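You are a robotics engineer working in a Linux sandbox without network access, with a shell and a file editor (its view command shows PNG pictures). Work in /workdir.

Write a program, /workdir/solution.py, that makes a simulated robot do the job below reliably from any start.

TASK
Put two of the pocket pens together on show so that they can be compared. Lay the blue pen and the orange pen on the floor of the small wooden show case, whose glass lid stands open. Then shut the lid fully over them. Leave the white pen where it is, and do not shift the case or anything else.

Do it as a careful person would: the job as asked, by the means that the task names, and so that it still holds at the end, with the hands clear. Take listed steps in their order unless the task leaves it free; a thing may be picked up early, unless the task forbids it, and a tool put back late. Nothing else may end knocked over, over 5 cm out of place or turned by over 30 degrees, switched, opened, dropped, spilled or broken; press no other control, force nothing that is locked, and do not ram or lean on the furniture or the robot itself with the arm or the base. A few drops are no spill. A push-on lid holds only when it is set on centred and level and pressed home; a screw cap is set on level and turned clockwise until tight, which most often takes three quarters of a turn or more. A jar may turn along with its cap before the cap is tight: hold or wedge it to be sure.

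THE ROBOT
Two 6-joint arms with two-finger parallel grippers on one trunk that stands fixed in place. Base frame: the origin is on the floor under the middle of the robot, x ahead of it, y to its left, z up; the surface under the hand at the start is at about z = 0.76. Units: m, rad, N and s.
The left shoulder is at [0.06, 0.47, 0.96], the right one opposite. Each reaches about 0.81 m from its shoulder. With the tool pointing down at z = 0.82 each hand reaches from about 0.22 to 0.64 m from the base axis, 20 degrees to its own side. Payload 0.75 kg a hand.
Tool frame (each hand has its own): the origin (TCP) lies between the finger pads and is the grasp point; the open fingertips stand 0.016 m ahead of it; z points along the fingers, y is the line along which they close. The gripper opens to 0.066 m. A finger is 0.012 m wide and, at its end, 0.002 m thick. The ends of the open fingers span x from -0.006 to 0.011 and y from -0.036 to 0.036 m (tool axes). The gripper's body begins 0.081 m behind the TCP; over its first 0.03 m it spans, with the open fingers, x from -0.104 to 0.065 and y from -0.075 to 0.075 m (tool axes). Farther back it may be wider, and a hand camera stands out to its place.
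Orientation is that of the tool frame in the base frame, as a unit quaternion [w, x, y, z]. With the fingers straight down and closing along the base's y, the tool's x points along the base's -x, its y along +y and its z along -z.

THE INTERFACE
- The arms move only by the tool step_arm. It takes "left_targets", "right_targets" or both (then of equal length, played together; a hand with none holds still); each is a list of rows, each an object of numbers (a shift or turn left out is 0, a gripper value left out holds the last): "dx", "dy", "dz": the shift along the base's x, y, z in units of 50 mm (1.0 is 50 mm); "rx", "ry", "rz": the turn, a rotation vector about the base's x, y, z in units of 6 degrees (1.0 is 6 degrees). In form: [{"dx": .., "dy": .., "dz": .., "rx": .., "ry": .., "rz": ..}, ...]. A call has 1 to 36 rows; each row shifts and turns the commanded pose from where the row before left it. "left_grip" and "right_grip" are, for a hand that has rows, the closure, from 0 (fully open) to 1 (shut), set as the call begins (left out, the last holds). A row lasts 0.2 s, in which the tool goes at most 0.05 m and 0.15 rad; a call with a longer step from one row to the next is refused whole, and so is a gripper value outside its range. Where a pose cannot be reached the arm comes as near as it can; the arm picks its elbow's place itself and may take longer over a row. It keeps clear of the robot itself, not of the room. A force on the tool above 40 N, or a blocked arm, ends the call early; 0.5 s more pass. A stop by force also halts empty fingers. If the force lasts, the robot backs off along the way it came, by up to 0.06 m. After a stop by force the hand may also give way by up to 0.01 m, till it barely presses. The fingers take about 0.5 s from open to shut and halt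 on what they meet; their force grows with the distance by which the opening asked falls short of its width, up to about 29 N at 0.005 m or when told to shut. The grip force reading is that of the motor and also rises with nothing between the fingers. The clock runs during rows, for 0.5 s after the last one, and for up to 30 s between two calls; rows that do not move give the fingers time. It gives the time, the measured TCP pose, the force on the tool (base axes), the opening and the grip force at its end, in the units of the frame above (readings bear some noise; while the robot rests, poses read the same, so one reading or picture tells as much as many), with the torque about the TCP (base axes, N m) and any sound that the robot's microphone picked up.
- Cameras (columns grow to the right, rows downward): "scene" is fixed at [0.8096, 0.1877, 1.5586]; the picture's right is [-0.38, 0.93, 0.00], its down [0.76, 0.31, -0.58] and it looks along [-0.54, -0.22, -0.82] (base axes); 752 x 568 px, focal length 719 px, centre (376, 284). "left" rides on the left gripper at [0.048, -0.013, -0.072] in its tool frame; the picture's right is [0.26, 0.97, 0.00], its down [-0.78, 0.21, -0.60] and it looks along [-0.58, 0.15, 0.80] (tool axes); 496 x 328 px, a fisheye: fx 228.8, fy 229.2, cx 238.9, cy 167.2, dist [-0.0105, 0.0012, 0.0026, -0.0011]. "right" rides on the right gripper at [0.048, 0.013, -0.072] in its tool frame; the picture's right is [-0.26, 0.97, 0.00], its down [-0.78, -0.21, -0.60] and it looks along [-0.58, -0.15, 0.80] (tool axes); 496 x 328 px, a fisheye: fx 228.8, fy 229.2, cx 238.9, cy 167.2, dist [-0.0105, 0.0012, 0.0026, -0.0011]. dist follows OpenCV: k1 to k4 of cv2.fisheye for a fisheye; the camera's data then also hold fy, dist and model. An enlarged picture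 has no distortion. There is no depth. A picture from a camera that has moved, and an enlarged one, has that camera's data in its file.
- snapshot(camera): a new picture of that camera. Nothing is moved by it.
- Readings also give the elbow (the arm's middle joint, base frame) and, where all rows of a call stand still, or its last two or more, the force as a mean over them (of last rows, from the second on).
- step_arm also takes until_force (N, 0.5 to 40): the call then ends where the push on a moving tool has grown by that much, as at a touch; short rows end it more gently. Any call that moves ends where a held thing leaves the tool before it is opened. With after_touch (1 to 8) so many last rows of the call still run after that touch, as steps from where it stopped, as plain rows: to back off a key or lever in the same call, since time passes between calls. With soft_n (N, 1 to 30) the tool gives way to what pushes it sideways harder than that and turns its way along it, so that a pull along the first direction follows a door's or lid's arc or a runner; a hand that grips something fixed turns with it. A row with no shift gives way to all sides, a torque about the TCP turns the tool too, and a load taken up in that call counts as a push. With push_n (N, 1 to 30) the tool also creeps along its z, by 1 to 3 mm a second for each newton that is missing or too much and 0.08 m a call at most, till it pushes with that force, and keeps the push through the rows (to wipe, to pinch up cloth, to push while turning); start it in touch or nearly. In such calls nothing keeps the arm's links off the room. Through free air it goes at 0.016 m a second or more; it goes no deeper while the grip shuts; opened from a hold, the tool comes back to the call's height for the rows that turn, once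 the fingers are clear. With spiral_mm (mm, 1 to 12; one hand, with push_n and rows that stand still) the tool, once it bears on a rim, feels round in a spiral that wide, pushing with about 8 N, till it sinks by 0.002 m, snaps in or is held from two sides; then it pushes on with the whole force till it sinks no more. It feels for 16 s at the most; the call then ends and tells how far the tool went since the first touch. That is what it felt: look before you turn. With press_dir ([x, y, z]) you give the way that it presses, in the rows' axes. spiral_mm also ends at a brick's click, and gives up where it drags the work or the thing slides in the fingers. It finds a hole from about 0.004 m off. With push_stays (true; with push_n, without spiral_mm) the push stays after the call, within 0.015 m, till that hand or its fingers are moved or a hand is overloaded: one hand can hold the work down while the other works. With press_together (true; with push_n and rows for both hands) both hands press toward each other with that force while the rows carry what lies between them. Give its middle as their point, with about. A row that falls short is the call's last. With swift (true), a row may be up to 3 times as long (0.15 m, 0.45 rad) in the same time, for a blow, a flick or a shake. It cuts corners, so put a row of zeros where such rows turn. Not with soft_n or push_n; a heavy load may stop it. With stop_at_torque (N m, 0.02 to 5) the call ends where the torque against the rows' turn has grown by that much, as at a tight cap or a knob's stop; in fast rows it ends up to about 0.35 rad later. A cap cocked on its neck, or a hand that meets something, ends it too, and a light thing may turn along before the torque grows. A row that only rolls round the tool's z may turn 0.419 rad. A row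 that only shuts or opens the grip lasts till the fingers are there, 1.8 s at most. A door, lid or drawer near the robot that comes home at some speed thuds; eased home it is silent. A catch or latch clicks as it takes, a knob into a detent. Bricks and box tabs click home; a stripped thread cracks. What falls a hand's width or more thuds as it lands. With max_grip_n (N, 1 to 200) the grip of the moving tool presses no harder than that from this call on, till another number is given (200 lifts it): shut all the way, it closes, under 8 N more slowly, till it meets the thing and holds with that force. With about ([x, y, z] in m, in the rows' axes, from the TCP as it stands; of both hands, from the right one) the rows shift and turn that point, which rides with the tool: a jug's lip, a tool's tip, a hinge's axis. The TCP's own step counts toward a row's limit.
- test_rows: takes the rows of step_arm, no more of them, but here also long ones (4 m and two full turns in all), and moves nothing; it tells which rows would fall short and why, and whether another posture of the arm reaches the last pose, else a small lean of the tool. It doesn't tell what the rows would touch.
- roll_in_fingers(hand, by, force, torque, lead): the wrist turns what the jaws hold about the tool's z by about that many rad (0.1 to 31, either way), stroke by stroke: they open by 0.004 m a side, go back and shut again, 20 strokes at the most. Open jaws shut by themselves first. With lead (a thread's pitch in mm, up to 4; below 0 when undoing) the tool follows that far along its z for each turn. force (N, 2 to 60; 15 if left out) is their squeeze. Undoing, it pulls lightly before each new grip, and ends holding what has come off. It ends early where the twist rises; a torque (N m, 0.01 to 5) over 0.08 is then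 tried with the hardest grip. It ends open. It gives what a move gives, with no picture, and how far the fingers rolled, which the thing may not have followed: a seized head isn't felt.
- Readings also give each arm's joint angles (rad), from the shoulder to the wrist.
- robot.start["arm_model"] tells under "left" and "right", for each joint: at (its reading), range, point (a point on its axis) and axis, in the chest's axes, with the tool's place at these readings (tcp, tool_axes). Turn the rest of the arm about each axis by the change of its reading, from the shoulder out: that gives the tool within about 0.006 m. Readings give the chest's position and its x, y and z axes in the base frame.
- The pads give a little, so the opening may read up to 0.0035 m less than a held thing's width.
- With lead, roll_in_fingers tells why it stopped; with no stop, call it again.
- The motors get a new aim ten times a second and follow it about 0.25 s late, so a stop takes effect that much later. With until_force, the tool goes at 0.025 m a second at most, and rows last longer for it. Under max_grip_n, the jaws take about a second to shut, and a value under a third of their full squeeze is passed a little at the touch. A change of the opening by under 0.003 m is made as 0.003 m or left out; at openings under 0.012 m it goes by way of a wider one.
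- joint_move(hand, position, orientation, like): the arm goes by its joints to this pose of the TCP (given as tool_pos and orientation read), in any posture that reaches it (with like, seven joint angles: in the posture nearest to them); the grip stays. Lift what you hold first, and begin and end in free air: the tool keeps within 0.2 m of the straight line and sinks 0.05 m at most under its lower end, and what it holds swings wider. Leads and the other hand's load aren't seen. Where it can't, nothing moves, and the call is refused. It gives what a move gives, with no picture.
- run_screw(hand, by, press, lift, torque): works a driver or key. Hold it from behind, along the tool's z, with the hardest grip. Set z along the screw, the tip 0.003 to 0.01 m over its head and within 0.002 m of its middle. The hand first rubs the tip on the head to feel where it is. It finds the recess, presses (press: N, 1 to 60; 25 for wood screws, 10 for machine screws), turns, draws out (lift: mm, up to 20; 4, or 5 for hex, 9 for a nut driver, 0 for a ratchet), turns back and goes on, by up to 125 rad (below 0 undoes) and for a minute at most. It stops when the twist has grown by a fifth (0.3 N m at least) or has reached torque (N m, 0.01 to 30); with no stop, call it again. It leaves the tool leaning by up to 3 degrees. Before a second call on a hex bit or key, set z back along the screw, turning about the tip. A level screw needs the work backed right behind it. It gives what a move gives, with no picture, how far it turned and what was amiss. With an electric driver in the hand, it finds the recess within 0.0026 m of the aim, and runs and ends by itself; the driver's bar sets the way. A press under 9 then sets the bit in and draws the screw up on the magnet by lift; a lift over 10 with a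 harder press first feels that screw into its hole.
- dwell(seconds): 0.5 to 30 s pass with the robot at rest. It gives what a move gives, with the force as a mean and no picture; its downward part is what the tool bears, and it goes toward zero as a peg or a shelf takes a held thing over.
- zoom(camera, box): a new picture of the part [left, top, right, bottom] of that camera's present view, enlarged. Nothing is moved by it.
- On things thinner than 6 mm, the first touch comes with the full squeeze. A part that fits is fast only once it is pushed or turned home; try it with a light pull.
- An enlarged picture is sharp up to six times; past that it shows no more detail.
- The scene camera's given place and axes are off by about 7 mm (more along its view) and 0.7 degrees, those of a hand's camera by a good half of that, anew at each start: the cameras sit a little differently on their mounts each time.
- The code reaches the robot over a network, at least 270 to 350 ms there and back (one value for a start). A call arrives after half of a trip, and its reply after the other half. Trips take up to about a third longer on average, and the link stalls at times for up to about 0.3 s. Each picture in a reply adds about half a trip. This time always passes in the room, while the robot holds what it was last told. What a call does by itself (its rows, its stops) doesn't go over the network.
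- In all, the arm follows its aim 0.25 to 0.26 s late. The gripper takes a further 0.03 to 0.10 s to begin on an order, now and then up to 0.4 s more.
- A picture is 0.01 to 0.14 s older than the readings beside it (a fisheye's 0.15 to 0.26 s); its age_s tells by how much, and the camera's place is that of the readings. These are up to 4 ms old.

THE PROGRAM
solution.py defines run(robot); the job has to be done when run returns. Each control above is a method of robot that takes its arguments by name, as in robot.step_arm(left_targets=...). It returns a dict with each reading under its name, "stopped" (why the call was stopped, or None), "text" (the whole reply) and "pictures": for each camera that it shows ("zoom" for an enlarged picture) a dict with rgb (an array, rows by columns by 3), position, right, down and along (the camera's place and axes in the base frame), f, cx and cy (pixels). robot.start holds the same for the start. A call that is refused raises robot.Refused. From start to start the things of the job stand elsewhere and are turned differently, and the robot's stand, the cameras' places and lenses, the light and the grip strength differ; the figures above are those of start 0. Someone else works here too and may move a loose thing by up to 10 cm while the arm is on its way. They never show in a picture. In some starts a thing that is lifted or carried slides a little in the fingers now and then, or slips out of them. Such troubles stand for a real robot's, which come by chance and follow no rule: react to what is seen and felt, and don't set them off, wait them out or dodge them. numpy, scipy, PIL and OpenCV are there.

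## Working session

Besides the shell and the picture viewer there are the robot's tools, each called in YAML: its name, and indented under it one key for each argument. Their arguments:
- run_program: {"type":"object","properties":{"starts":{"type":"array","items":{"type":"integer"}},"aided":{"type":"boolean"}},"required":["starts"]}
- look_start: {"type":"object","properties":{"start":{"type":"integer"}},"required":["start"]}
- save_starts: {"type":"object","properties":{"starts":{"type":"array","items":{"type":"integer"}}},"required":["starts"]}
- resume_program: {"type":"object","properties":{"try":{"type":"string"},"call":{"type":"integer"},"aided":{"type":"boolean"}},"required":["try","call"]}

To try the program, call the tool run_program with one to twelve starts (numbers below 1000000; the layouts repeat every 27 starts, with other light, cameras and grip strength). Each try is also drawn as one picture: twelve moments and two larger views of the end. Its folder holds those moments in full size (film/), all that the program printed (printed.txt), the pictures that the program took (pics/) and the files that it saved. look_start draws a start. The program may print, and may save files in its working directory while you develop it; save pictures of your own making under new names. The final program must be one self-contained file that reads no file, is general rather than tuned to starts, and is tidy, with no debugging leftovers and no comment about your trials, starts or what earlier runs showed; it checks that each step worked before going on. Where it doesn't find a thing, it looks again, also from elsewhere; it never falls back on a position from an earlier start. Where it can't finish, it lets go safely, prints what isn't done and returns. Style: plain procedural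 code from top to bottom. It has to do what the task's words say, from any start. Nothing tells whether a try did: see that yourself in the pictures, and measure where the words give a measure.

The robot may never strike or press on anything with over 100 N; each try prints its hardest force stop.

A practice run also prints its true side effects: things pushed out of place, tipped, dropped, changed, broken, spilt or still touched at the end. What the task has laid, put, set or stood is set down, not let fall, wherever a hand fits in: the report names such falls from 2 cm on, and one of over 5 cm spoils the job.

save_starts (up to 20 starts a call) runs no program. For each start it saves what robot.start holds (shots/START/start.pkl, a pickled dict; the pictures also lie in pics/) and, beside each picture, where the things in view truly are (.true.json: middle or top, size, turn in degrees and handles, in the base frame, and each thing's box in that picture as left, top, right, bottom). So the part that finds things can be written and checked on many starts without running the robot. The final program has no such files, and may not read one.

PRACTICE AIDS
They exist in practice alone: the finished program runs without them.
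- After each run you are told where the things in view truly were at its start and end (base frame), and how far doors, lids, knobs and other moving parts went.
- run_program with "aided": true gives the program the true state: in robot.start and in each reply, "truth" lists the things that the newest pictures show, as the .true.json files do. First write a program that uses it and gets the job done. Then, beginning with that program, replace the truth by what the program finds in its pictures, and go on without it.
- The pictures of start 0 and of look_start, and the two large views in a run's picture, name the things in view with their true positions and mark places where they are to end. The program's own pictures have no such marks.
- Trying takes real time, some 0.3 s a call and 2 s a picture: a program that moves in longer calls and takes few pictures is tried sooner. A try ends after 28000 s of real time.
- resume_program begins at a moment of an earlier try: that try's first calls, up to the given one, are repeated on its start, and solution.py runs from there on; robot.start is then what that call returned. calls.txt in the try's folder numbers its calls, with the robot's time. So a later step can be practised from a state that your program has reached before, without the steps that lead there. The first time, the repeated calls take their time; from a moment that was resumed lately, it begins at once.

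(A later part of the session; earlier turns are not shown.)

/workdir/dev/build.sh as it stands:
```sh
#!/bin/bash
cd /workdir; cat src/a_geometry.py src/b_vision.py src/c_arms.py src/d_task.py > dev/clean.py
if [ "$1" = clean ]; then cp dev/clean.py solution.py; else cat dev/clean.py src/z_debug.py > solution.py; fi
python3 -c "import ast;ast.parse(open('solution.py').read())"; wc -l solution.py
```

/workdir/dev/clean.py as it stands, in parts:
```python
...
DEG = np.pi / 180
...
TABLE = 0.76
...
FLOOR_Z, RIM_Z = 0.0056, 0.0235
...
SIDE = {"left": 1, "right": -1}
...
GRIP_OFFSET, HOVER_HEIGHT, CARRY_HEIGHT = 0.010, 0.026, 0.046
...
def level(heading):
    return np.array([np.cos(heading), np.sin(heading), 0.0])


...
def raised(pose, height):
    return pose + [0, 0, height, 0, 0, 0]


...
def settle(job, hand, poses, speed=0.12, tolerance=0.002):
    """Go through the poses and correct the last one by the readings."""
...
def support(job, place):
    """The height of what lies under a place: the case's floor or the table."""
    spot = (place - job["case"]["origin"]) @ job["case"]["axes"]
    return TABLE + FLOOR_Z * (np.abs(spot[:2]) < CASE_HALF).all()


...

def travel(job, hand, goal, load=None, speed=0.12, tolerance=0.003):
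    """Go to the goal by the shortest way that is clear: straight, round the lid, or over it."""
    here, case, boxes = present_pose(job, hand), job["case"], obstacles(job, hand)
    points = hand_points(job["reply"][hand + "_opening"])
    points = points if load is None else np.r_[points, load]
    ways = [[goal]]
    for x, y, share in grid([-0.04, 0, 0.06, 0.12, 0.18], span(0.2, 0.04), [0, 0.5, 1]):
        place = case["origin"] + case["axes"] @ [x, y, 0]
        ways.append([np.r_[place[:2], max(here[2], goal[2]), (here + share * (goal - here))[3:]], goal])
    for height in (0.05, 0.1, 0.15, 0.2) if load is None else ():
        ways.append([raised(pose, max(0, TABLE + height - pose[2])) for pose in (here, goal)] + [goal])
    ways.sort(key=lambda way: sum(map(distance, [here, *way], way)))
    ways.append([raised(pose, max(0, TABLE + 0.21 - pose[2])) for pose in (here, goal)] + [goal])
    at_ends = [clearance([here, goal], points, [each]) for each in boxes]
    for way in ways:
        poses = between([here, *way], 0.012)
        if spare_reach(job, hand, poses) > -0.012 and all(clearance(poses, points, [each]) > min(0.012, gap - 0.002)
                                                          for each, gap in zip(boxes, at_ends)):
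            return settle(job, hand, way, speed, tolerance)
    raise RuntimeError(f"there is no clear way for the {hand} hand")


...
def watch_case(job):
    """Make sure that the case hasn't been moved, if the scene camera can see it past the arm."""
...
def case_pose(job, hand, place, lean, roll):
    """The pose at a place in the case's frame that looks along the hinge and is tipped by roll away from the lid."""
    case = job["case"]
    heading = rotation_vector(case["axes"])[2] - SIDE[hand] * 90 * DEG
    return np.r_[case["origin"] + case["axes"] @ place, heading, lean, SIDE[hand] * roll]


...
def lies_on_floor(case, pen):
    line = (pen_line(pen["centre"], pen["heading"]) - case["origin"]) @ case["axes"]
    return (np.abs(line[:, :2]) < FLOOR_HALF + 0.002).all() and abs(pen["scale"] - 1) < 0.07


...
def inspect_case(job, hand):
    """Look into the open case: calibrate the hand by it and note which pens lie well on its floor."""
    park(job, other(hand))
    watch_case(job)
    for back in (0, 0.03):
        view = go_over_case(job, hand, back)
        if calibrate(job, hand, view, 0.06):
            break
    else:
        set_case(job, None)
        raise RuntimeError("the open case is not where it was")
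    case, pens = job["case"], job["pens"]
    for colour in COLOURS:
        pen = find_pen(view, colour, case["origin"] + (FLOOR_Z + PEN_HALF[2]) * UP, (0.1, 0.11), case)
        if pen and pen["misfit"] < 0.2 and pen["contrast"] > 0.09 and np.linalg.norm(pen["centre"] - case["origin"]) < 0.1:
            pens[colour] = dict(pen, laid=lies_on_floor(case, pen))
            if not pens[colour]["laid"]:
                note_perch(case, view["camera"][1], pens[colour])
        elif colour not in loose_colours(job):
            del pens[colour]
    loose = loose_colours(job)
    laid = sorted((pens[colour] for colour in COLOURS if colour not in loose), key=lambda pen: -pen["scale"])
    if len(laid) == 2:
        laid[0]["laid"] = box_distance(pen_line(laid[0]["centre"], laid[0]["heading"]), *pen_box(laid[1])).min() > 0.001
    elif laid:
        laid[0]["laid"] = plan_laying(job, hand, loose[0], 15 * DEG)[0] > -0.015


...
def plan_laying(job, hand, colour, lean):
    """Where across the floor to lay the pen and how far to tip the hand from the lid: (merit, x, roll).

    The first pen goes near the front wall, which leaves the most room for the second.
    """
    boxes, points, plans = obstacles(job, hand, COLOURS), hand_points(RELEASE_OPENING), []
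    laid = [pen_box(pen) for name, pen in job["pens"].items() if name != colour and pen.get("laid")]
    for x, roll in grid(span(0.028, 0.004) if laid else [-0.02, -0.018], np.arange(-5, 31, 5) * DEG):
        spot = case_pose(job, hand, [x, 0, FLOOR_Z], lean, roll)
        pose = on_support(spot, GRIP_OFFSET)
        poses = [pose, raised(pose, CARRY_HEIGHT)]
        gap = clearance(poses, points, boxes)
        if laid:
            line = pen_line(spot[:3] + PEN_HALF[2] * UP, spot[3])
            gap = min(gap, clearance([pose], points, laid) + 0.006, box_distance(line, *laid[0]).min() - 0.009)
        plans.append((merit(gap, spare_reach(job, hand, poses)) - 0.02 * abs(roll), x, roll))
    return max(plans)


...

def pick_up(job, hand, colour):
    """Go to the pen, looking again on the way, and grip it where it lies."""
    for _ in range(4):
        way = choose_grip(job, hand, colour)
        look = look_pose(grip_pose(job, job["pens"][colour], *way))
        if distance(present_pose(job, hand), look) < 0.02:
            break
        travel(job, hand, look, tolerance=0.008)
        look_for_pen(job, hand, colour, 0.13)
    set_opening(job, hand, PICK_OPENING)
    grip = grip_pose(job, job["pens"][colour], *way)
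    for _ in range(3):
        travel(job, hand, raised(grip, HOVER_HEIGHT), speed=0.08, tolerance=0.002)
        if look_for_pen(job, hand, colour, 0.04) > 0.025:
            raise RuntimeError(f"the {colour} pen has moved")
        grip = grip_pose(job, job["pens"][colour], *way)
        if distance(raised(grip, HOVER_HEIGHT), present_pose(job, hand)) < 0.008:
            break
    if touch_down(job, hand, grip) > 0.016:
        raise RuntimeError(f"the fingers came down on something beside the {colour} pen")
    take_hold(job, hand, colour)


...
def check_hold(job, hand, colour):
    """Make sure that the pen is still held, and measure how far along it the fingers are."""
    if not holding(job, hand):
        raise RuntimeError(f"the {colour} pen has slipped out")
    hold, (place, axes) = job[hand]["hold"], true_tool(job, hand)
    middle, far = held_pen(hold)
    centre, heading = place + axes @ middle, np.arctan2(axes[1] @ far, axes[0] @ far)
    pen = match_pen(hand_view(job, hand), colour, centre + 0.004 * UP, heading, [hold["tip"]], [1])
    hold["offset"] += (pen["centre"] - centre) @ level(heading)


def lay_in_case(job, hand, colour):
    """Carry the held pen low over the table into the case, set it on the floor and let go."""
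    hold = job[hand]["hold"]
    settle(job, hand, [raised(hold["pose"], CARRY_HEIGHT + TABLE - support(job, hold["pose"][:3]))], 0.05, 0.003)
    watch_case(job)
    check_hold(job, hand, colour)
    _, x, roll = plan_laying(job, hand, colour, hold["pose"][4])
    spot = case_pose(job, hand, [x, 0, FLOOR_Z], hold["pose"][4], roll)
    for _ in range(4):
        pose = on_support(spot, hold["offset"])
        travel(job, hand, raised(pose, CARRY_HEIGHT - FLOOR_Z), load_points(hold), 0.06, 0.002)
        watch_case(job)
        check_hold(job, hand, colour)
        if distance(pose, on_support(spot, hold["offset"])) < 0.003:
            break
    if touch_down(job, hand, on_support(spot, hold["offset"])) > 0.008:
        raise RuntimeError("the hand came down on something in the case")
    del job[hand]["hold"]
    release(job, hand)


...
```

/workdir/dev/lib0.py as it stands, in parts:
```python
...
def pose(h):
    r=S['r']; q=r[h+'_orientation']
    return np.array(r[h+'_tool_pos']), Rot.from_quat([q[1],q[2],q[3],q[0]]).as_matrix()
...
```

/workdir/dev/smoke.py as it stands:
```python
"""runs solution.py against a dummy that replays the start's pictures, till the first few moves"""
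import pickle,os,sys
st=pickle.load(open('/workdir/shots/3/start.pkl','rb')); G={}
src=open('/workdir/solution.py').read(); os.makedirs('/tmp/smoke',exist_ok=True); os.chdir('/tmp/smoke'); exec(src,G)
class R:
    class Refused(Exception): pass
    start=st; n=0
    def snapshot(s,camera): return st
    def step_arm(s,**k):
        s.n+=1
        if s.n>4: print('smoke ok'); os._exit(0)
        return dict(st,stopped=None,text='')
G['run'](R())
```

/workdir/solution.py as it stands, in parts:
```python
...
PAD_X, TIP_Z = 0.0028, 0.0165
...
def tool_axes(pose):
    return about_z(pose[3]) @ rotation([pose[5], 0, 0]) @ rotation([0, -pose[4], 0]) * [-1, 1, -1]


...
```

```bash
cd /workdir && rm -rf /tmp/src_v2 && cp -r src /tmp/src_v2 && python3 - <<'E'
import sys; sys.path.insert(0,'dev'); from ed import *
# 1 tipping check
sub('d','''    """Make sure that the pen is still held, and measure how far along it the fingers are."""''',
'''    """Make sure that the pen is still held and measure how far along it the fingers are; gives how much of it shows."""''')
sub('d','''    hold["offset"] += (pen["centre"] - centre) @ level(heading)

''','''    hold["offset"] += (pen["centre"] - centre) @ level(heading)
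    return pen["seen"]


def lift(job, hand, colour):
    """Raise the held pen and make sure that it is still level: one that has tipped looks shorter and shifted."""
    hold = job[hand]["hold"]
    seen, offset = check_hold(job, hand, colour), hold["offset"]
    settle(job, hand, [raised(hold["pose"], CARRY_HEIGHT + TABLE - support(job, hold["pose"][:3]))], 0.05, 0.003)
    watch_case(job)
    if check_hold(job, hand, colour) < 0.7 * seen or abs(hold["offset"] - offset) > 0.004:
        raise RuntimeError(f"the {colour} pen has shifted in the fingers")

''')
sub('d','''    settle(job, hand, [raised(hold["pose"], CARRY_HEIGHT + TABLE - support(job, hold["pose"][:3]))], 0.05, 0.003)
    watch_case(job)
    check_hold(job, hand, colour)
    _, x, roll = plan_laying(job, hand, colour, hold["pose"][4])
    spot = case_pose(job, hand, [x, 0, FLOOR_Z], hold["pose"][4], roll)
''','''    spot = plan_laying(job, hand, colour, hold["pose"][4])[1]
''')
sub('d','''        pick_up(job, hand, colour)
        lay_in_case''','''        pick_up(job, hand, colour)
        lift(job, hand, colour)
        lay_in_case''')
# 4 spot
sub('d','''    """Where across the floor to lay the pen and how far to tip the hand from the lid: (merit, x, roll).
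''','''    """Where on the floor to lay the pen, with the hand tipped away from the lid as far as need be: (merit, pose).
''')
sub('d','''case_pose(job, hand, [x, 0, FLOOR_Z], lean, roll)''','''case_pose(job, hand, [x, SIDE[hand] * 0.003, FLOOR_Z], lean, roll)''')
sub('d','''- 0.02 * abs(roll), x, roll))
    return max(plans)''','''- 0.02 * abs(roll), spot))
    return max(plans, key=lambda plan: plan[0])''')
# 2 verdicts
sub('d','''dict(pen, laid=lies_on_floor(case, pen))''','''dict(pen, laid=lies_on_floor(case, pen) and pens.get(colour, {}).get("laid", True))''')
sub('d','''plan_laying(job, hand, loose[0], 15 * DEG)[0] > -0.015''','''max(plan_laying(job, each, loose[0], 15 * DEG)[0] for each in SIDE) > -0.015''')
# 3 retreat first
sub('c','''    for height in (0.05, 0.1, 0.15, 0.2) if load is None else ():
        ways.append([raised(pose, max(0, TABLE + height - pose[2])) for pose in (here, goal)] + [goal])
''','''    if load is None:
        ways += [over_the_top(here, goal, height) for height in (0.05, 0.1, 0.15, 0.2)]
    else:
        ways += [[here - np.r_[0.05 * level(here[3]), 0, 0, 0], *way] for way in ways]
''')
sub('c','''    ways.append([raised(pose, max(0, TABLE + 0.21 - pose[2])) for pose in (here, goal)] + [goal])
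''','''    ways.append(over_the_top(here, goal, 0.21))
''')
sub('c','''def travel(job''','''def over_the_top(here, goal, height):
    return [raised(pose, max(0, TABLE + height - pose[2])) for pose in (here, goal)] + [goal]


def travel(job''')
E
dev/build.sh; grep -n "PRINT" runs/023_start127/dbg.txt; grep -n -B6 "no clear way" runs/023_start127/dbg.txt | cut -c1-200; sed -n 1,60p dev/t10.py
```

```text
1253 solution.py
37:  37.6 PRINT Trying again: there is no clear way for the left hand
173: 229.9 PRINT Both pens lie in the case and its lid is shut.
31-  34.3 picked [465.4 255.6 776.8] [-79.4  29.9   0.1]
32-  36.4   move l 1 [465.4 255.6 822.8] [-79.4  29.9   0.1] err [ 1.  -0.7  3.5] [-0.5  0.2  0.5] F [-3.7, 1.3, -10.0] op 0.0108  
33-  37.6   move l 1 [465.4 255.6 822.8] [-79.4  29.9   0.1] err [ 0.1 -0.8 -1.7] [ 0.3 -0.2  0. ] F [5.0, -0.1, 5.3] op 0.0108  
34-  37.6 case [381.3 110.5 760. ] (array([ 0.1, -0.1,  0. ]), np.float64(0.0))
35-  37.6 view 3 left ['check_hold', 'lay_in_case'] mount 58 [-2.5  1.5 -3. ]
36-  37.6 hold 8.0 1.0 est [ 86.7 132.6  48.5] true [ 92. 130.  50. -80.   2.]
37:  37.6 PRINT Trying again: there is no clear way for the left hand
import pickle,json,sys,time,numpy as np,cv2
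exec(open('dev/clean.py').read())
np.set_printoptions(precision=1,suppress=True,linewidth=200)
for s in range(27):
    st=pickle.load(open(f'shots/{s}/start.pkl','rb'))
    T={t['name']:t for t in json.load(open(f'shots/{s}/pics/000_scene.true.json'))['things']}
    job=dict(reply=st,case=dict(origin=np.r_[T['show case']['centre'][:2],TABLE],axes=np.eye(3),lid=LID_OPEN),pens={})
    for h in SIDE: job[h]=dict(model=dict(st['arm_model'][h],chest=np.array(st['chest position'])),shift=np.zeros(3),turn=np.eye(3))
    for c in ['blue','orange','white']:
        t=T.get(c+' slider pen')
        if t: job['pens'][c]=dict(centre=np.array(t['centre']),heading=t['yaw']*DEG)
    out=f'{s} '; t0=time.time()
    for c in COLOURS:
        P={h:plan_grip(job,h,c) for h in SIDE}; h=max(P,key=lambda h:P[h][0]); v,way=P[h]; L=plan_laying(job,h,c,way[1])
        out+=f"| {h[0]} {v*1000:.0f} ({P[other(h)][0]*1000:.0f}) {np.array(way[:3])/DEG} {way[3]*1000:.0f} lay {L[0]*1000:.0f} x{L[1]*1000:.0f} r{L[2]/DEG:.0f} "
        job['pens'][c]=dict(centre=job['case']['origin']+[L[1],0,.011],heading=np.pi/2,laid=True)
    for h in SIDE:
        v,stg=plan_lid(job,h); out+=f"| lid {v*1000:.0f} {np.r_[stg[0][1][0][4:],stg[-1][1][0][5]]/DEG}"
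    print(out,f'{time.time()-t0:.1f}')
```

```bash
cd /workdir && python3 -u dev/smoke.py 2>&1 | tail -5; cat > dev/mkpivot.py <<'E'
"""dev only: tip the pen in the fingers once, just before the lift"""
open('solution.py','a').write('''
_settle = settle
def settle(job, hand, poses, *a, **k):
    import inspect
    if inspect.stack()[1].function == 'lift' and _D['n'] < 1:
        _D['n'] += 1
        p = job[hand]['hold']['pose']; pad = p[:3] + tool_axes(p) @ [PAD_X, 0, 0.011]
        q = p + [0, 0, 0, 0, 28 * DEG, 0]; q[:3] = pad - tool_axes(q) @ [PAD_X, 0, 0.011] + [0, 0, 0.001]
        _settle(job, hand, [q], 0.04); _settle(job, hand, [raised(q, 0.03)], 0.04)
    return _settle(job, hand, poses, *a, **k)
''')
E
python3 dev/mkpivot.py
```

```text
smoke ok
```

run_program:
  starts: [131,0,127]
  aided: true

```text
start 131: the program ran to its end; ended at 262 s after 144 calls; force stops 0; side effects: none; picture: runs/025_start131/film.png
truly, at the start (base frame, m): blue slider pen middle [0.368, 0.202, 0.765], turned -140.0 degrees; show case floor top [0.33, 0.027, 0.766], turned -90.0 degrees; orange slider pen middle [0.432, -0.13, 0.765], turned -74.0 degrees; show case lid middle [0.401, 0.027, 0.843], turned to 100.0 degrees (shut 0.0, open 100.0); orange pen thumb slider middle [0.435, -0.14, 0.772], slid to 0.0 (shut 0.0, open 0.008); show case middle [0.33, 0.027, 0.773], turned -90.0 degrees; blue pen thumb slider middle [0.36, 0.196, 0.772], slid to 0.0 (shut 0.0, open 0.008); white pen thumb slider middle [0.338, 0.267, 0.772], slid to 0.0 (shut 0.0, open 0.008); white slider pen middle [0.328, 0.267, 0.765], turned 0.0 degrees; carabiner gate middle [0.506, -0.28, 0.767], turned to -0.0 degrees (shut 0.0, open 32.0); steel carabiner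 middle [0.519, -0.279, 0.767], turned -82.0 degrees; capsule cap middle [0.52, -0.347, 0.802], turned -90.0 degrees; pill capsule middle [0.52, -0.347, 0.782], turned -90.0 degrees; felt tray middle [0.565, -0.332, 0.768], turned -90.0 degrees; yellow fob light middle [0.517, -0.389, 0.768], turned -29.0 degrees
truly, at the end (base frame, m): blue slider pen middle [0.311, 0.029, 0.771], turned -90.0 degrees; show case floor top [0.33, 0.027, 0.766], turned -90.0 degrees; orange slider pen middle [0.351, 0.023, 0.772], turned -88.0 degrees; show case lid middle [0.33, 0.027, 0.79], turned to -0.0 degrees (shut 0.0, open 100.0); white pen thumb slider middle [0.338, 0.267, 0.772], slid to 0.0 (shut 0.0, open 0.008); white slider pen middle [0.328, 0.267, 0.765], turned 0.0 degrees; capsule cap middle [0.52, -0.347, 0.802], turned -90.0 degrees; pill capsule middle [0.52, -0.347, 0.782], turned -90.0 degrees; yellow fob light middle [0.517, -0.389, 0.768], turned -29.0 degrees; carabiner gate middle [0.506, -0.28, 0.767], turned to -0.0 degrees (shut 0.0, open 32.0); steel carabiner middle [0.519, -0.279, 0.767], turned -82.0 degrees; felt tray middle [0.565, -0.332, 0.768], turned -90.0 degrees; brass whistle middle [0.59, -0.399, 0.769], turned -6.0 degrees; test pad middle [0.562, -0.518, 0.764], turned -93.0 degrees; show case middle [0.33, 0.027, 0.773], turned -90.0 degrees; blue pen thumb slider middle [0.306, 0.018, 0.775], slid to 0.0 (shut 0.0, open 0.008)
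truly, parts that move: show case lid turns from 0 (shut) to 100 (open) degrees: 100 at the start, -0 to 100 on the way, -0 at the end; orange pen thumb slider slides from 0 (shut) to 8 (open) mm: 0 at the start, 0 to 0.1 on the way, 0 at the end; blue pen thumb slider slides from 0 (shut) to 8 (open) mm: 0 at the start, 0 to 0 on the way, 0 at the end; white pen thumb slider slides from 0 (shut) to 8 (open) mm: 0 at the start, 0 to 0 on the way, 0 at the end; carabiner gate turns from 0 (shut) to 32 (open) degrees: -0 at the start, -0 to -0 on the way, -0 at the end
Trying again: the blue pen has shifted in the fingers
Trying again: the right arm was stopped: stopped in row 6 (right hand): the held thing left the tool; the commanded pose is now the measured one
Both pens lie in the case and its lid is shut.

start 0: the program ran to its end; ended at 319 s after 197 calls; force stops 0; side effects: none; picture: runs/025_start0/film.png
truly, at the start (base frame, m): blue slider pen middle [0.48, 0.213, 0.765], turned 6.0 degrees; show case floor top [0.43, -0.06, 0.766], turned -90.0 degrees; orange slider pen middle [0.464, -0.201, 0.765], turned 125.0 degrees; show case lid middle [0.501, -0.06, 0.843], turned to 100.0 degrees (shut 0.0, open 100.0); orange pen thumb slider middle [0.458, -0.192, 0.772], slid to 0.0 (shut 0.0, open 0.008); show case middle [0.43, -0.06, 0.773], turned -90.0 degrees; white slider pen middle [0.428, 0.18, 0.765], turned 0.0 degrees; white pen thumb slider middle [0.438, 0.18, 0.772], slid to 0.0 (shut 0.0, open 0.008); carabiner gate middle [0.606, -0.38, 0.767], turned to -0.0 degrees (shut 0.0, open 32.0); steel carabiner middle [0.619, -0.379, 0.767], turned -82.0 degrees; blue pen thumb slider middle [0.49, 0.214, 0.772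], slid to 0.0 (shut 0.0, open 0.008); capsule cap middle [0.62, -0.447, 0.802], turned -90.0 degrees; pill capsule middle [0.62, -0.447, 0.782], turned -90.0 degrees; felt tray middle [0.665, -0.432, 0.768], turned -90.0 degrees
truly, at the end (base frame, m): blue slider pen middle [0.413, -0.066, 0.774], turned -92.0 degrees; show case floor top [0.429, -0.06, 0.766], turned -90.0 degrees; orange slider pen middle [0.45, -0.052, 0.771], turned 92.0 degrees; show case lid middle [0.428, -0.06, 0.79], turned to -0.0 degrees (shut 0.0, open 100.0); white pen thumb slider middle [0.438, 0.18, 0.772], slid to 0.0 (shut 0.0, open 0.008); white slider pen middle [0.428, 0.18, 0.765], turned 0.0 degrees; capsule cap middle [0.62, -0.447, 0.802], turned -90.0 degrees; carabiner gate middle [0.606, -0.38, 0.767], turned to -0.0 degrees (shut 0.0, open 32.0); pill capsule middle [0.62, -0.447, 0.782], turned -90.0 degrees; steel carabiner middle [0.619, -0.379, 0.767], turned -82.0 degrees; yellow fob light middle [0.617, -0.489, 0.768], turned -29.0 degrees; show case middle [0.429, -0.06, 0.773], turned -90.0 degrees; felt tray middle [0.665, -0.432, 0.768], turned -90.0 degrees; orange pen thumb slider middle [0.45, -0.041, 0.778], slid to 0.0 (shut 0.0, open 0.008)
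truly, parts that move: show case lid turns from 0 (shut) to 100 (open) degrees: 100 at the start, -0 to 100 on the way, -0 at the end; orange pen thumb slider slides from 0 (shut) to 8 (open) mm: 0 at the start, 0 to 0 on the way, 0 at the end; white pen thumb slider slides from 0 (shut) to 8 (open) mm: 0 at the start, 0 to 0 on the way, 0 at the end; carabiner gate turns from 0 (shut) to 32 (open) degrees: -0 at the start, -0 to -0 on the way, -0 at the end; blue pen thumb slider slides from 0 (shut) to 8 (open) mm: 0 at the start, 0 to 0 on the way, -0 at the end; lifting lever turns from 0 (shut) to 38 (open) degrees: -0 at the start, -0 to -0 on the way, -0 at the end
Trying again: the blue pen has shifted in the fingers
Trying again: the left arm was stopped: stopped in row 10 (left hand): the held thing left the tool; the commanded pose is now the measured one
Both pens lie in the case and its lid is shut.

start 127: the program ran to its end; ended at 243 s after 141 calls; force stops 0; side effects: none; picture: runs/025_start127/film.png
truly, at the start (base frame, m): blue slider pen middle [0.472, 0.243, 0.765], turned -80.0 degrees; show case floor top [0.38, 0.112, 0.766], turned -90.0 degrees; orange slider pen middle [0.455, -0.026, 0.765], turned -9.0 degrees; show case lid middle [0.451, 0.112, 0.843], turned to 100.0 degrees (shut 0.0, open 100.0); orange pen thumb slider middle [0.465, -0.027, 0.772], slid to 0.0 (shut 0.0, open 0.008); show case middle [0.38, 0.112, 0.773], turned -90.0 degrees; white pen thumb slider middle [0.388, 0.352, 0.772], slid to 0.0 (shut 0.0, open 0.008); white slider pen middle [0.378, 0.352, 0.765], turned 0.0 degrees; blue pen thumb slider middle [0.473, 0.233, 0.772], slid to 0.0 (shut 0.0, open 0.008); tare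 key middle [0.576, 0.416, 0.777], slid to -0.0 (shut 0.0, open 0.002); steel carabiner middle [0.569, -0.329, 0.767], turned -82.0 degrees; scale power key middle [0.58, 0.484, 0.777], slid to -0.0 (shut 0.0, open 0.002); capsule cap middle [0.57, -0.397, 0.802], turned -90.0 degrees
truly, at the end (base frame, m): blue slider pen middle [0.363, 0.11, 0.771], turned -95.0 degrees; show case floor top [0.38, 0.112, 0.766], turned -90.0 degrees; orange slider pen middle [0.394, 0.119, 0.771], turned 90.0 degrees; show case lid middle [0.379, 0.112, 0.79], turned to -0.0 degrees (shut 0.0, open 100.0); white slider pen middle [0.378, 0.352, 0.765], turned 0.0 degrees; orange pen thumb slider middle [0.389, 0.129, 0.775], slid to 0.0 (shut 0.0, open 0.008); capsule cap middle [0.57, -0.397, 0.802], turned -90.0 degrees; tare key middle [0.576, 0.416, 0.777], slid to -0.0 (shut 0.0, open 0.002); show case middle [0.38, 0.112, 0.773], turned -90.0 degrees; blue pen thumb slider middle [0.368, 0.099, 0.775], slid to 0.0 (shut 0.0, open 0.008); pill capsule middle [0.57, -0.397, 0.782], turned -90.0 degrees; scale power key middle [0.58, 0.484, 0.777], slid to -0.0 (shut 0.0, open 0.002); steel carabiner middle [0.569, -0.329, 0.767], turned -82.0 degrees; yellow fob light middle [0.567, -0.439, 0.768], turned -29.0 degrees; pocket scale middle [0.622, 0.448, 0.769], turned -93.0 degrees; felt tray middle [0.615, -0.382, 0.768], turned -90.0 degrees
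truly, parts that move: show case lid turns from 0 (shut) to 100 (open) degrees: 100 at the start, -0 to 100 on the way, -0 at the end; orange pen thumb slider slides from 0 (shut) to 8 (open) mm: 0 at the start, 0 to 0 on the way, 0 at the end; white pen thumb slider slides from 0 (shut) to 8 (open) mm: 0 at the start, 0 to 0 on the way, 0 at the end; blue pen thumb slider slides from 0 (shut) to 8 (open) mm: 0 at the start, 0 to 0 on the way, 0 at the end; tare key slides from 0 (shut) to 2 (open) mm: -0 at the start, -0 to -0 on the way, -0 at the end; scale power key slides from 0 (shut) to 2 (open) mm: -0 at the start, -0 to -0 on the way, -0 at the end; lifting lever turns from 0 (shut) to 38 (open) degrees: -0 at the start, -0 to -0 on the way, -0 at the end; gauge plunger slides from 0 (shut) to 30 (open) mm: -0 at the start, -0 to -0 on the way, -0 at the end
Trying again: the blue pen has shifted in the fingers
Both pens lie in the case and its lid is shut.
```

```bash
cd /workdir && grep -v "  move\| view \| case \| plan " runs/025_start0/dbg.txt | cut -c1-210 | head -70; ls runs/025_start0/film
```

```text
   0.0 find blue [ 48.5 274.1   5.5] 7 {'scale': 0.98, 'seen': 1.0, 'misfit': 0.07, 'contrast': 0.25, 'likeness': 0.43} true [ 50. 273.   5.   6.   0.]
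   0.0 find orange [  37.5 -139.5    5.5] 123 {'scale': 0.96, 'seen': 1.0, 'misfit': 0.16, 'contrast': 0.21, 'likeness': 0.23} true [  34. -141.    5.  125.    0.]
  12.0 calibrate True [ 2.   7.3 -0.1] [ 0.3  0.6 -1.4]
  12.0 find blue None
  12.0 find orange [  33.8 -133.1   11.1] 123 {'scale': 0.98, 'seen': 1.0, 'misfit': 0.13, 'contrast': 0.14, 'likeness': 0.14} true [  34. -141.    5.  125.    0.]
  17.5 find blue [ 52.5 264.6   5.5] 5 {'scale': 1.0, 'seen': 1.0, 'misfit': 0.11, 'contrast': 0.23, 'likeness': 0.34} true [ 50. 273.   5.   6.   0.]
  17.5 find white [-43.5 236.6   5.5] 0 {} true [ -2. 240.   5.   0.   0.]
  24.9 find blue [ 51.5 268.7   5.5] 4 {'scale': 1.0, 'seen': 1.0, 'misfit': 0.03, 'contrast': 0.22, 'likeness': 0.42} true [ 50. 273.   5.   6.   0.]
  33.6 touch 1.5
  35.1 grip 0.0109 28.6
  35.1 picked [466.8 206.5 780.3] [ 4.3 30.5 -0. ]
  35.1 hold 7.2 1.0 est [ 48.7 266.8   7.9] true [ 50. 270.   6.   6.   9.] pitch 0 op 0.0109
  48.0 hold 29.2 1.0 est [ 70.7 268.3  53.8] true [ 49. 269.  48.   7.  36.] pitch 25 op 0.0096
  48.0 PRINT Trying again: the blue pen has shifted in the fingers
  66.2 touch 3.6
  69.4 find blue [ 52.6 301.7   5.5] 5 {'scale': 0.98, 'seen': 1.0, 'misfit': 0.07, 'contrast': 0.31, 'likeness': 0.55} true [ 54. 300.   5.   5.  60.]
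  78.5 calibrate True [ 1.9  7.5 -0.2] [ 0.4  0.7 -1.4]
  78.5 find blue None
  78.5 find orange [  32.9 -132.5   11.1] 124 {'scale': 1.0, 'seen': 1.0, 'misfit': 0.13, 'contrast': 0.14, 'likeness': 0.16} true [  34. -141.    5.  125.    0.]
  84.4 find blue [ 55.6 292.5   5.5] 3 {'scale': 0.98, 'seen': 1.0, 'misfit': 0.12, 'contrast': 0.27, 'likeness': 0.42} true [ 54. 300.   5.   5.  60.]
  84.4 find white [-41.3 238.9   5.5] 174 {} true [ -2. 240.   5.   0.   0.]
  91.7 find blue [ 55.2 296.5   5.5] 3 {'scale': 1.0, 'seen': 1.0, 'misfit': 0.02, 'contrast': 0.28, 'likeness': 0.53} true [ 54. 300.   5.   5.  60.]
  98.9 touch 1.5
 100.4 grip 0.0109 28.4
 100.4 picked [470.1 237.7 780. ] [ 3.5 30.   0.7]
 100.4 hold 8.4 1.0 est [ 53.  298.1   7.5] true [ 54. 301.   6.   5.  60.] pitch 2 op 0.0109
 102.9 hold 7.4 1.0 est [ 51.9 297.2  53.3] true [ 53. 299.  52.   6.  61.] pitch 3 op 0.0109
 102.9 STOPPED stopped in row 10 (left hand): the held thing left the tool; the commanded pose is now the measured one
 107.9 PRINT Trying again: the left arm was stopped: stopped in row 10 (left hand): the held thing left the tool; the commanded pose is now the measured one
 111.4 find blue [ -3.1 208.4   5.5] 26 {'scale': 0.96, 'seen': 1.0, 'misfit': 0.1, 'contrast': 0.31, 'likeness': 0.5} true [ -2. 208.   6.  26. 112.]
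 119.3 calibrate True [ 2.3  7.6 -0.3] [ 0.4  0.8 -1.6]
 119.3 find blue None
 119.3 find orange [  32.8 -132.6   11.1] 124 {'scale': 0.98, 'seen': 1.0, 'misfit': 0.14, 'contrast': 0.14, 'likeness': 0.14} true [  34. -141.    5.  125.    0.]
 125.4 find blue [ -8.7 197.1   5.5] 204 {'scale': 1.0, 'seen': 1.0, 'misfit': 0.05, 'contrast': 0.29, 'likeness': 0.53} true [ -2. 208.   6.  26. 112.]
 125.4 find white [ -4.7 235.1   5.5] 0 {} true [ -2. 240.   5.   0.   0.]
 133.8 find blue [ -9.9 200.    5.5] 204 {'scale': 0.98, 'seen': 1.0, 'misfit': 0.04, 'contrast': 0.29, 'likeness': 0.53} true [ -2. 208.   6.  26. 112.]
 142.2 touch 1.1
 143.7 grip 0.0109 29.0
 143.7 picked [407.7 137.7 779.2] [23.8 30.   0.3]
 143.7 hold 6.9 -1.0 est [-11.9 201.6   6.7] true [ -2. 208.   6.  25. 112.] pitch 2 op 0.0109
 146.2 hold 6.9 -1.0 est [-13.3 202.3  51.2] true [ -4. 208.  51.  25. 112.] pitch 3 op 0.0109
 158.3 hold 3.9 -1.0 est [-19.2   6.3  51.9] true [-20. -10.  52. -90. 110.] pitch 2 op 0.0109
 168.2 touch 6.9
 176.2 calibrate True [2.3 7.8 0. ] [ 0.4  0.8 -1.4]
 176.2 find blue [-22.4 -21.5  11.1] 272 {'scale': 1.14, 'seen': 1.0, 'misfit': 0.02, 'contrast': 0.2, 'likeness': 0.3} true [-24. -13.  20. -89. 149.]
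 176.2 perch [-23.3 -59.   23.5] [-25.2  -8.2  29. ]
 176.2 find orange [  32.7 -132.7   11.1] 123 {'scale': 0.98, 'seen': 1.0, 'misfit': 0.12, 'contrast': 0.15, 'likeness': 0.17} true [  34. -141.    5.  125.    0.]
 187.2 calibrate True [-1.   5.7  1.9] [-1.5 -2.6  2. ]
 187.2 find blue [-21.4  -9.5  11.1] 274 {'scale': 0.96, 'seen': 1.0, 'misfit': 0.04, 'contrast': 0.22, 'likeness': 0.38} true [-24. -13.  20. -89. 149.]
 187.2 perch None [-21.4  -9.5  11.1]
 187.2 find orange None
 190.3 find blue [-23.2   0.5  11.1] 273 {'scale': 0.98, 'seen': 1.0, 'misfit': 0.05, 'contrast': 0.23, 'likeness': 0.4} true [-24. -13.  20. -89. 149.]
 190.3 find white [107.1 -27.1  11.1] 24 {} true [ -2. 240.   5.   0.   0.]
 193.1 find blue [-23.6  -3.6  11.1] 273 {'scale': 0.98, 'seen': 1.0, 'misfit': 0.04, 'contrast': 0.22, 'likeness': 0.39} true [-24. -13.  20. -89. 149.]
 193.1 find white [102.7 -31.8  11.1] 42 {} true [ -2. 240.   5.   0.   0.]
 198.9 find blue [-20.9  -6.3  11.1] 273 {'scale': 1.02, 'seen': 1.0, 'misfit': 0.04, 'contrast': 0.19, 'likeness': 0.34} true [-24. -13.  20. -89. 149.]
 206.3 touch 4.5
 207.8 grip 0.009 28.9
 207.8 picked [410.3 -75.8 787.8] [93.8  5.3 -0. ]
 207.8 hold 10.8 -1.0 est [-19.8  -7.3  16.1] true [-21. -12.  19. -87. 162.] pitch 9 op 0.009
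 210.3 hold 10.8 -1.0 est [-17.7  -6.3  54.9] true [-17. -11.  59. -88. 162.] pitch 10 op 0.009
 215.9 hold 10.8 -1.0 est [-19.1  -2.7  51.3] true [-19.  -7.  55. -92. 162.] pitch 10 op 0.009
 227.0 touch 4.5
 234.5 calibrate True [-2.5  5.4  0.8] [-1.6 -2.8  1.7]
 234.5 find blue [-16.1  -5.   11.1] 269 {'scale': 0.98, 'seen': 1.0, 'misfit': 0.03, 'contrast': 0.22, 'likeness': 0.41} true [-17.  -6.  14. -92. 177.]
 234.5 find orange None
 240.6 find orange [  31.9 -125.6    5.5] 125 {'scale': 1.1, 'seen': 1.0, 'misfit': 0.09, 'contrast': 0.28, 'likeness': 0.42} true [  34. -141.    5.  125.    0.]
 240.6 find white [ 150.2 -232.9    5.5] 66 {} true [ -2. 240.   5.   0.   0.]
 246.8 find orange [  32.4 -130.2    5.5] 124 {'scale': 1.1, 'seen': 1.0, 'misfit': 0.05, 'contrast': 0.27, 'likeness': 0.44} true [  34. -141.    5.  125.    0.]
 252.6 touch 6.8
00_0s.png
01_12s.png
02_47s.png
03_65s.png
04_84s.png
05_103s.png
06_140s.png
07_167s.png
08_193s.png
09_228s.png
10_282s.png
11_319s.png
```

View /workdir/runs/025_start0/film.png

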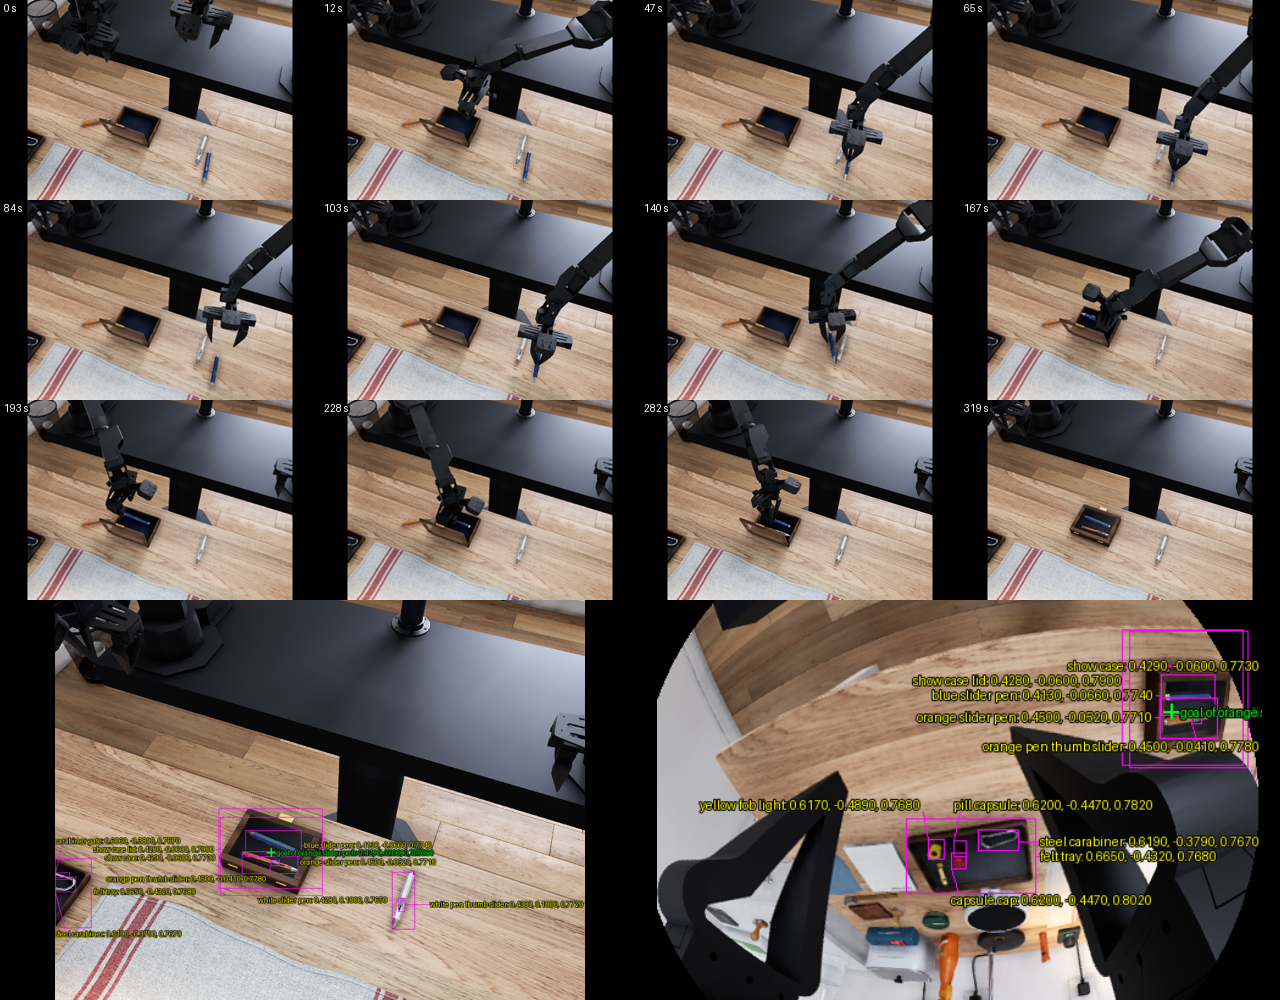

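```bash
cd /workdir && dev/build.sh clean && cp solution.py /tmp/clean_v3.py && diff /tmp/clean_v2.py solution.py; python3 -m pyflakes solution.py 2>&1 | head; awk 'length>125' solution.py | wc -l
```

```text
1176 solution.py
651a652,655
> def over_the_top(here, goal, height):
>     return [raised(pose, max(0, TABLE + height - pose[2])) for pose in (here, goal)] + [goal]
> 
> 
661,662c665,668
<     for height in (0.05, 0.1, 0.15, 0.2) if load is None else ():
<         ways.append([raised(pose, max(0, TABLE + height - pose[2])) for pose in (here, goal)] + [goal])
---
>     if load is None:
>         ways += [over_the_top(here, goal, height) for height in (0.05, 0.1, 0.15, 0.2)]
>     else:
>         ways += [[here - np.r_[0.05 * level(here[3]), 0, 0, 0], *way] for way in ways]
664c670
<     ways.append([raised(pose, max(0, TABLE + 0.21 - pose[2])) for pose in (here, goal)] + [goal])
---
>     ways.append(over_the_top(here, goal, 0.21))
822c828
<             pens[colour] = dict(pen, laid=lies_on_floor(case, pen))
---
>             pens[colour] = dict(pen, laid=lies_on_floor(case, pen) and pens.get(colour, {}).get("laid", True))
832c838
<         laid[0]["laid"] = plan_laying(job, hand, loose[0], 15 * DEG)[0] > -0.015
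---
>         laid[0]["laid"] = max(plan_laying(job, each, loose[0], 15 * DEG)[0] for each in SIDE) > -0.015
866c872
<     """Where across the floor to lay the pen and how far to tip the hand from the lid: (merit, x, roll).
---
>     """Where on the floor to lay the pen, with the hand tipped away from the lid as far as need be: (merit, pose).
873c879
<         spot = case_pose(job, hand, [x, 0, FLOOR_Z], lean, roll)
---
>         spot = case_pose(job, hand, [x, SIDE[hand] * 0.003, FLOOR_Z], lean, roll)
880,881c886,887
<         plans.append((merit(gap, spare_reach(job, hand, poses)) - 0.02 * abs(roll), x, roll))
<     return max(plans)
---
>         plans.append((merit(gap, spare_reach(job, hand, poses)) - 0.02 * abs(roll), spot))
>     return max(plans, key=lambda plan: plan[0])
989c995
<     """Make sure that the pen is still held, and measure how far along it the fingers are."""
---
>     """Make sure that the pen is still held and measure how far along it the fingers are; gives how much of it shows."""
996a1003
>     return pen["seen"]
999,1000c1006,1007
< def lay_in_case(job, hand, colour):
<     """Carry the held pen low over the table into the case, set it on the floor and let go."""
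---
> def lift(job, hand, colour):
>     """Raise the held pen and make sure that it is still level: one that has tipped looks shorter and shifted."""
1001a1009
>     seen, offset = check_hold(job, hand, colour), hold["offset"]
1004,1006c1012,1019
<     check_hold(job, hand, colour)
<     _, x, roll = plan_laying(job, hand, colour, hold["pose"][4])
<     spot = case_pose(job, hand, [x, 0, FLOOR_Z], hold["pose"][4], roll)
---
>     if check_hold(job, hand, colour) < 0.7 * seen or abs(hold["offset"] - offset) > 0.004:
>         raise RuntimeError(f"the {colour} pen has shifted in the fingers")
> 
> 
> def lay_in_case(job, hand, colour):
>     """Carry the held pen low over the table into the case, set it on the floor and let go."""
>     hold = job[hand]["hold"]
>     spot = plan_laying(job, hand, colour, hold["pose"][4])[1]
1133a1147
>         lift(job, hand, colour)
python3.13: No module named pyflakes
3
```

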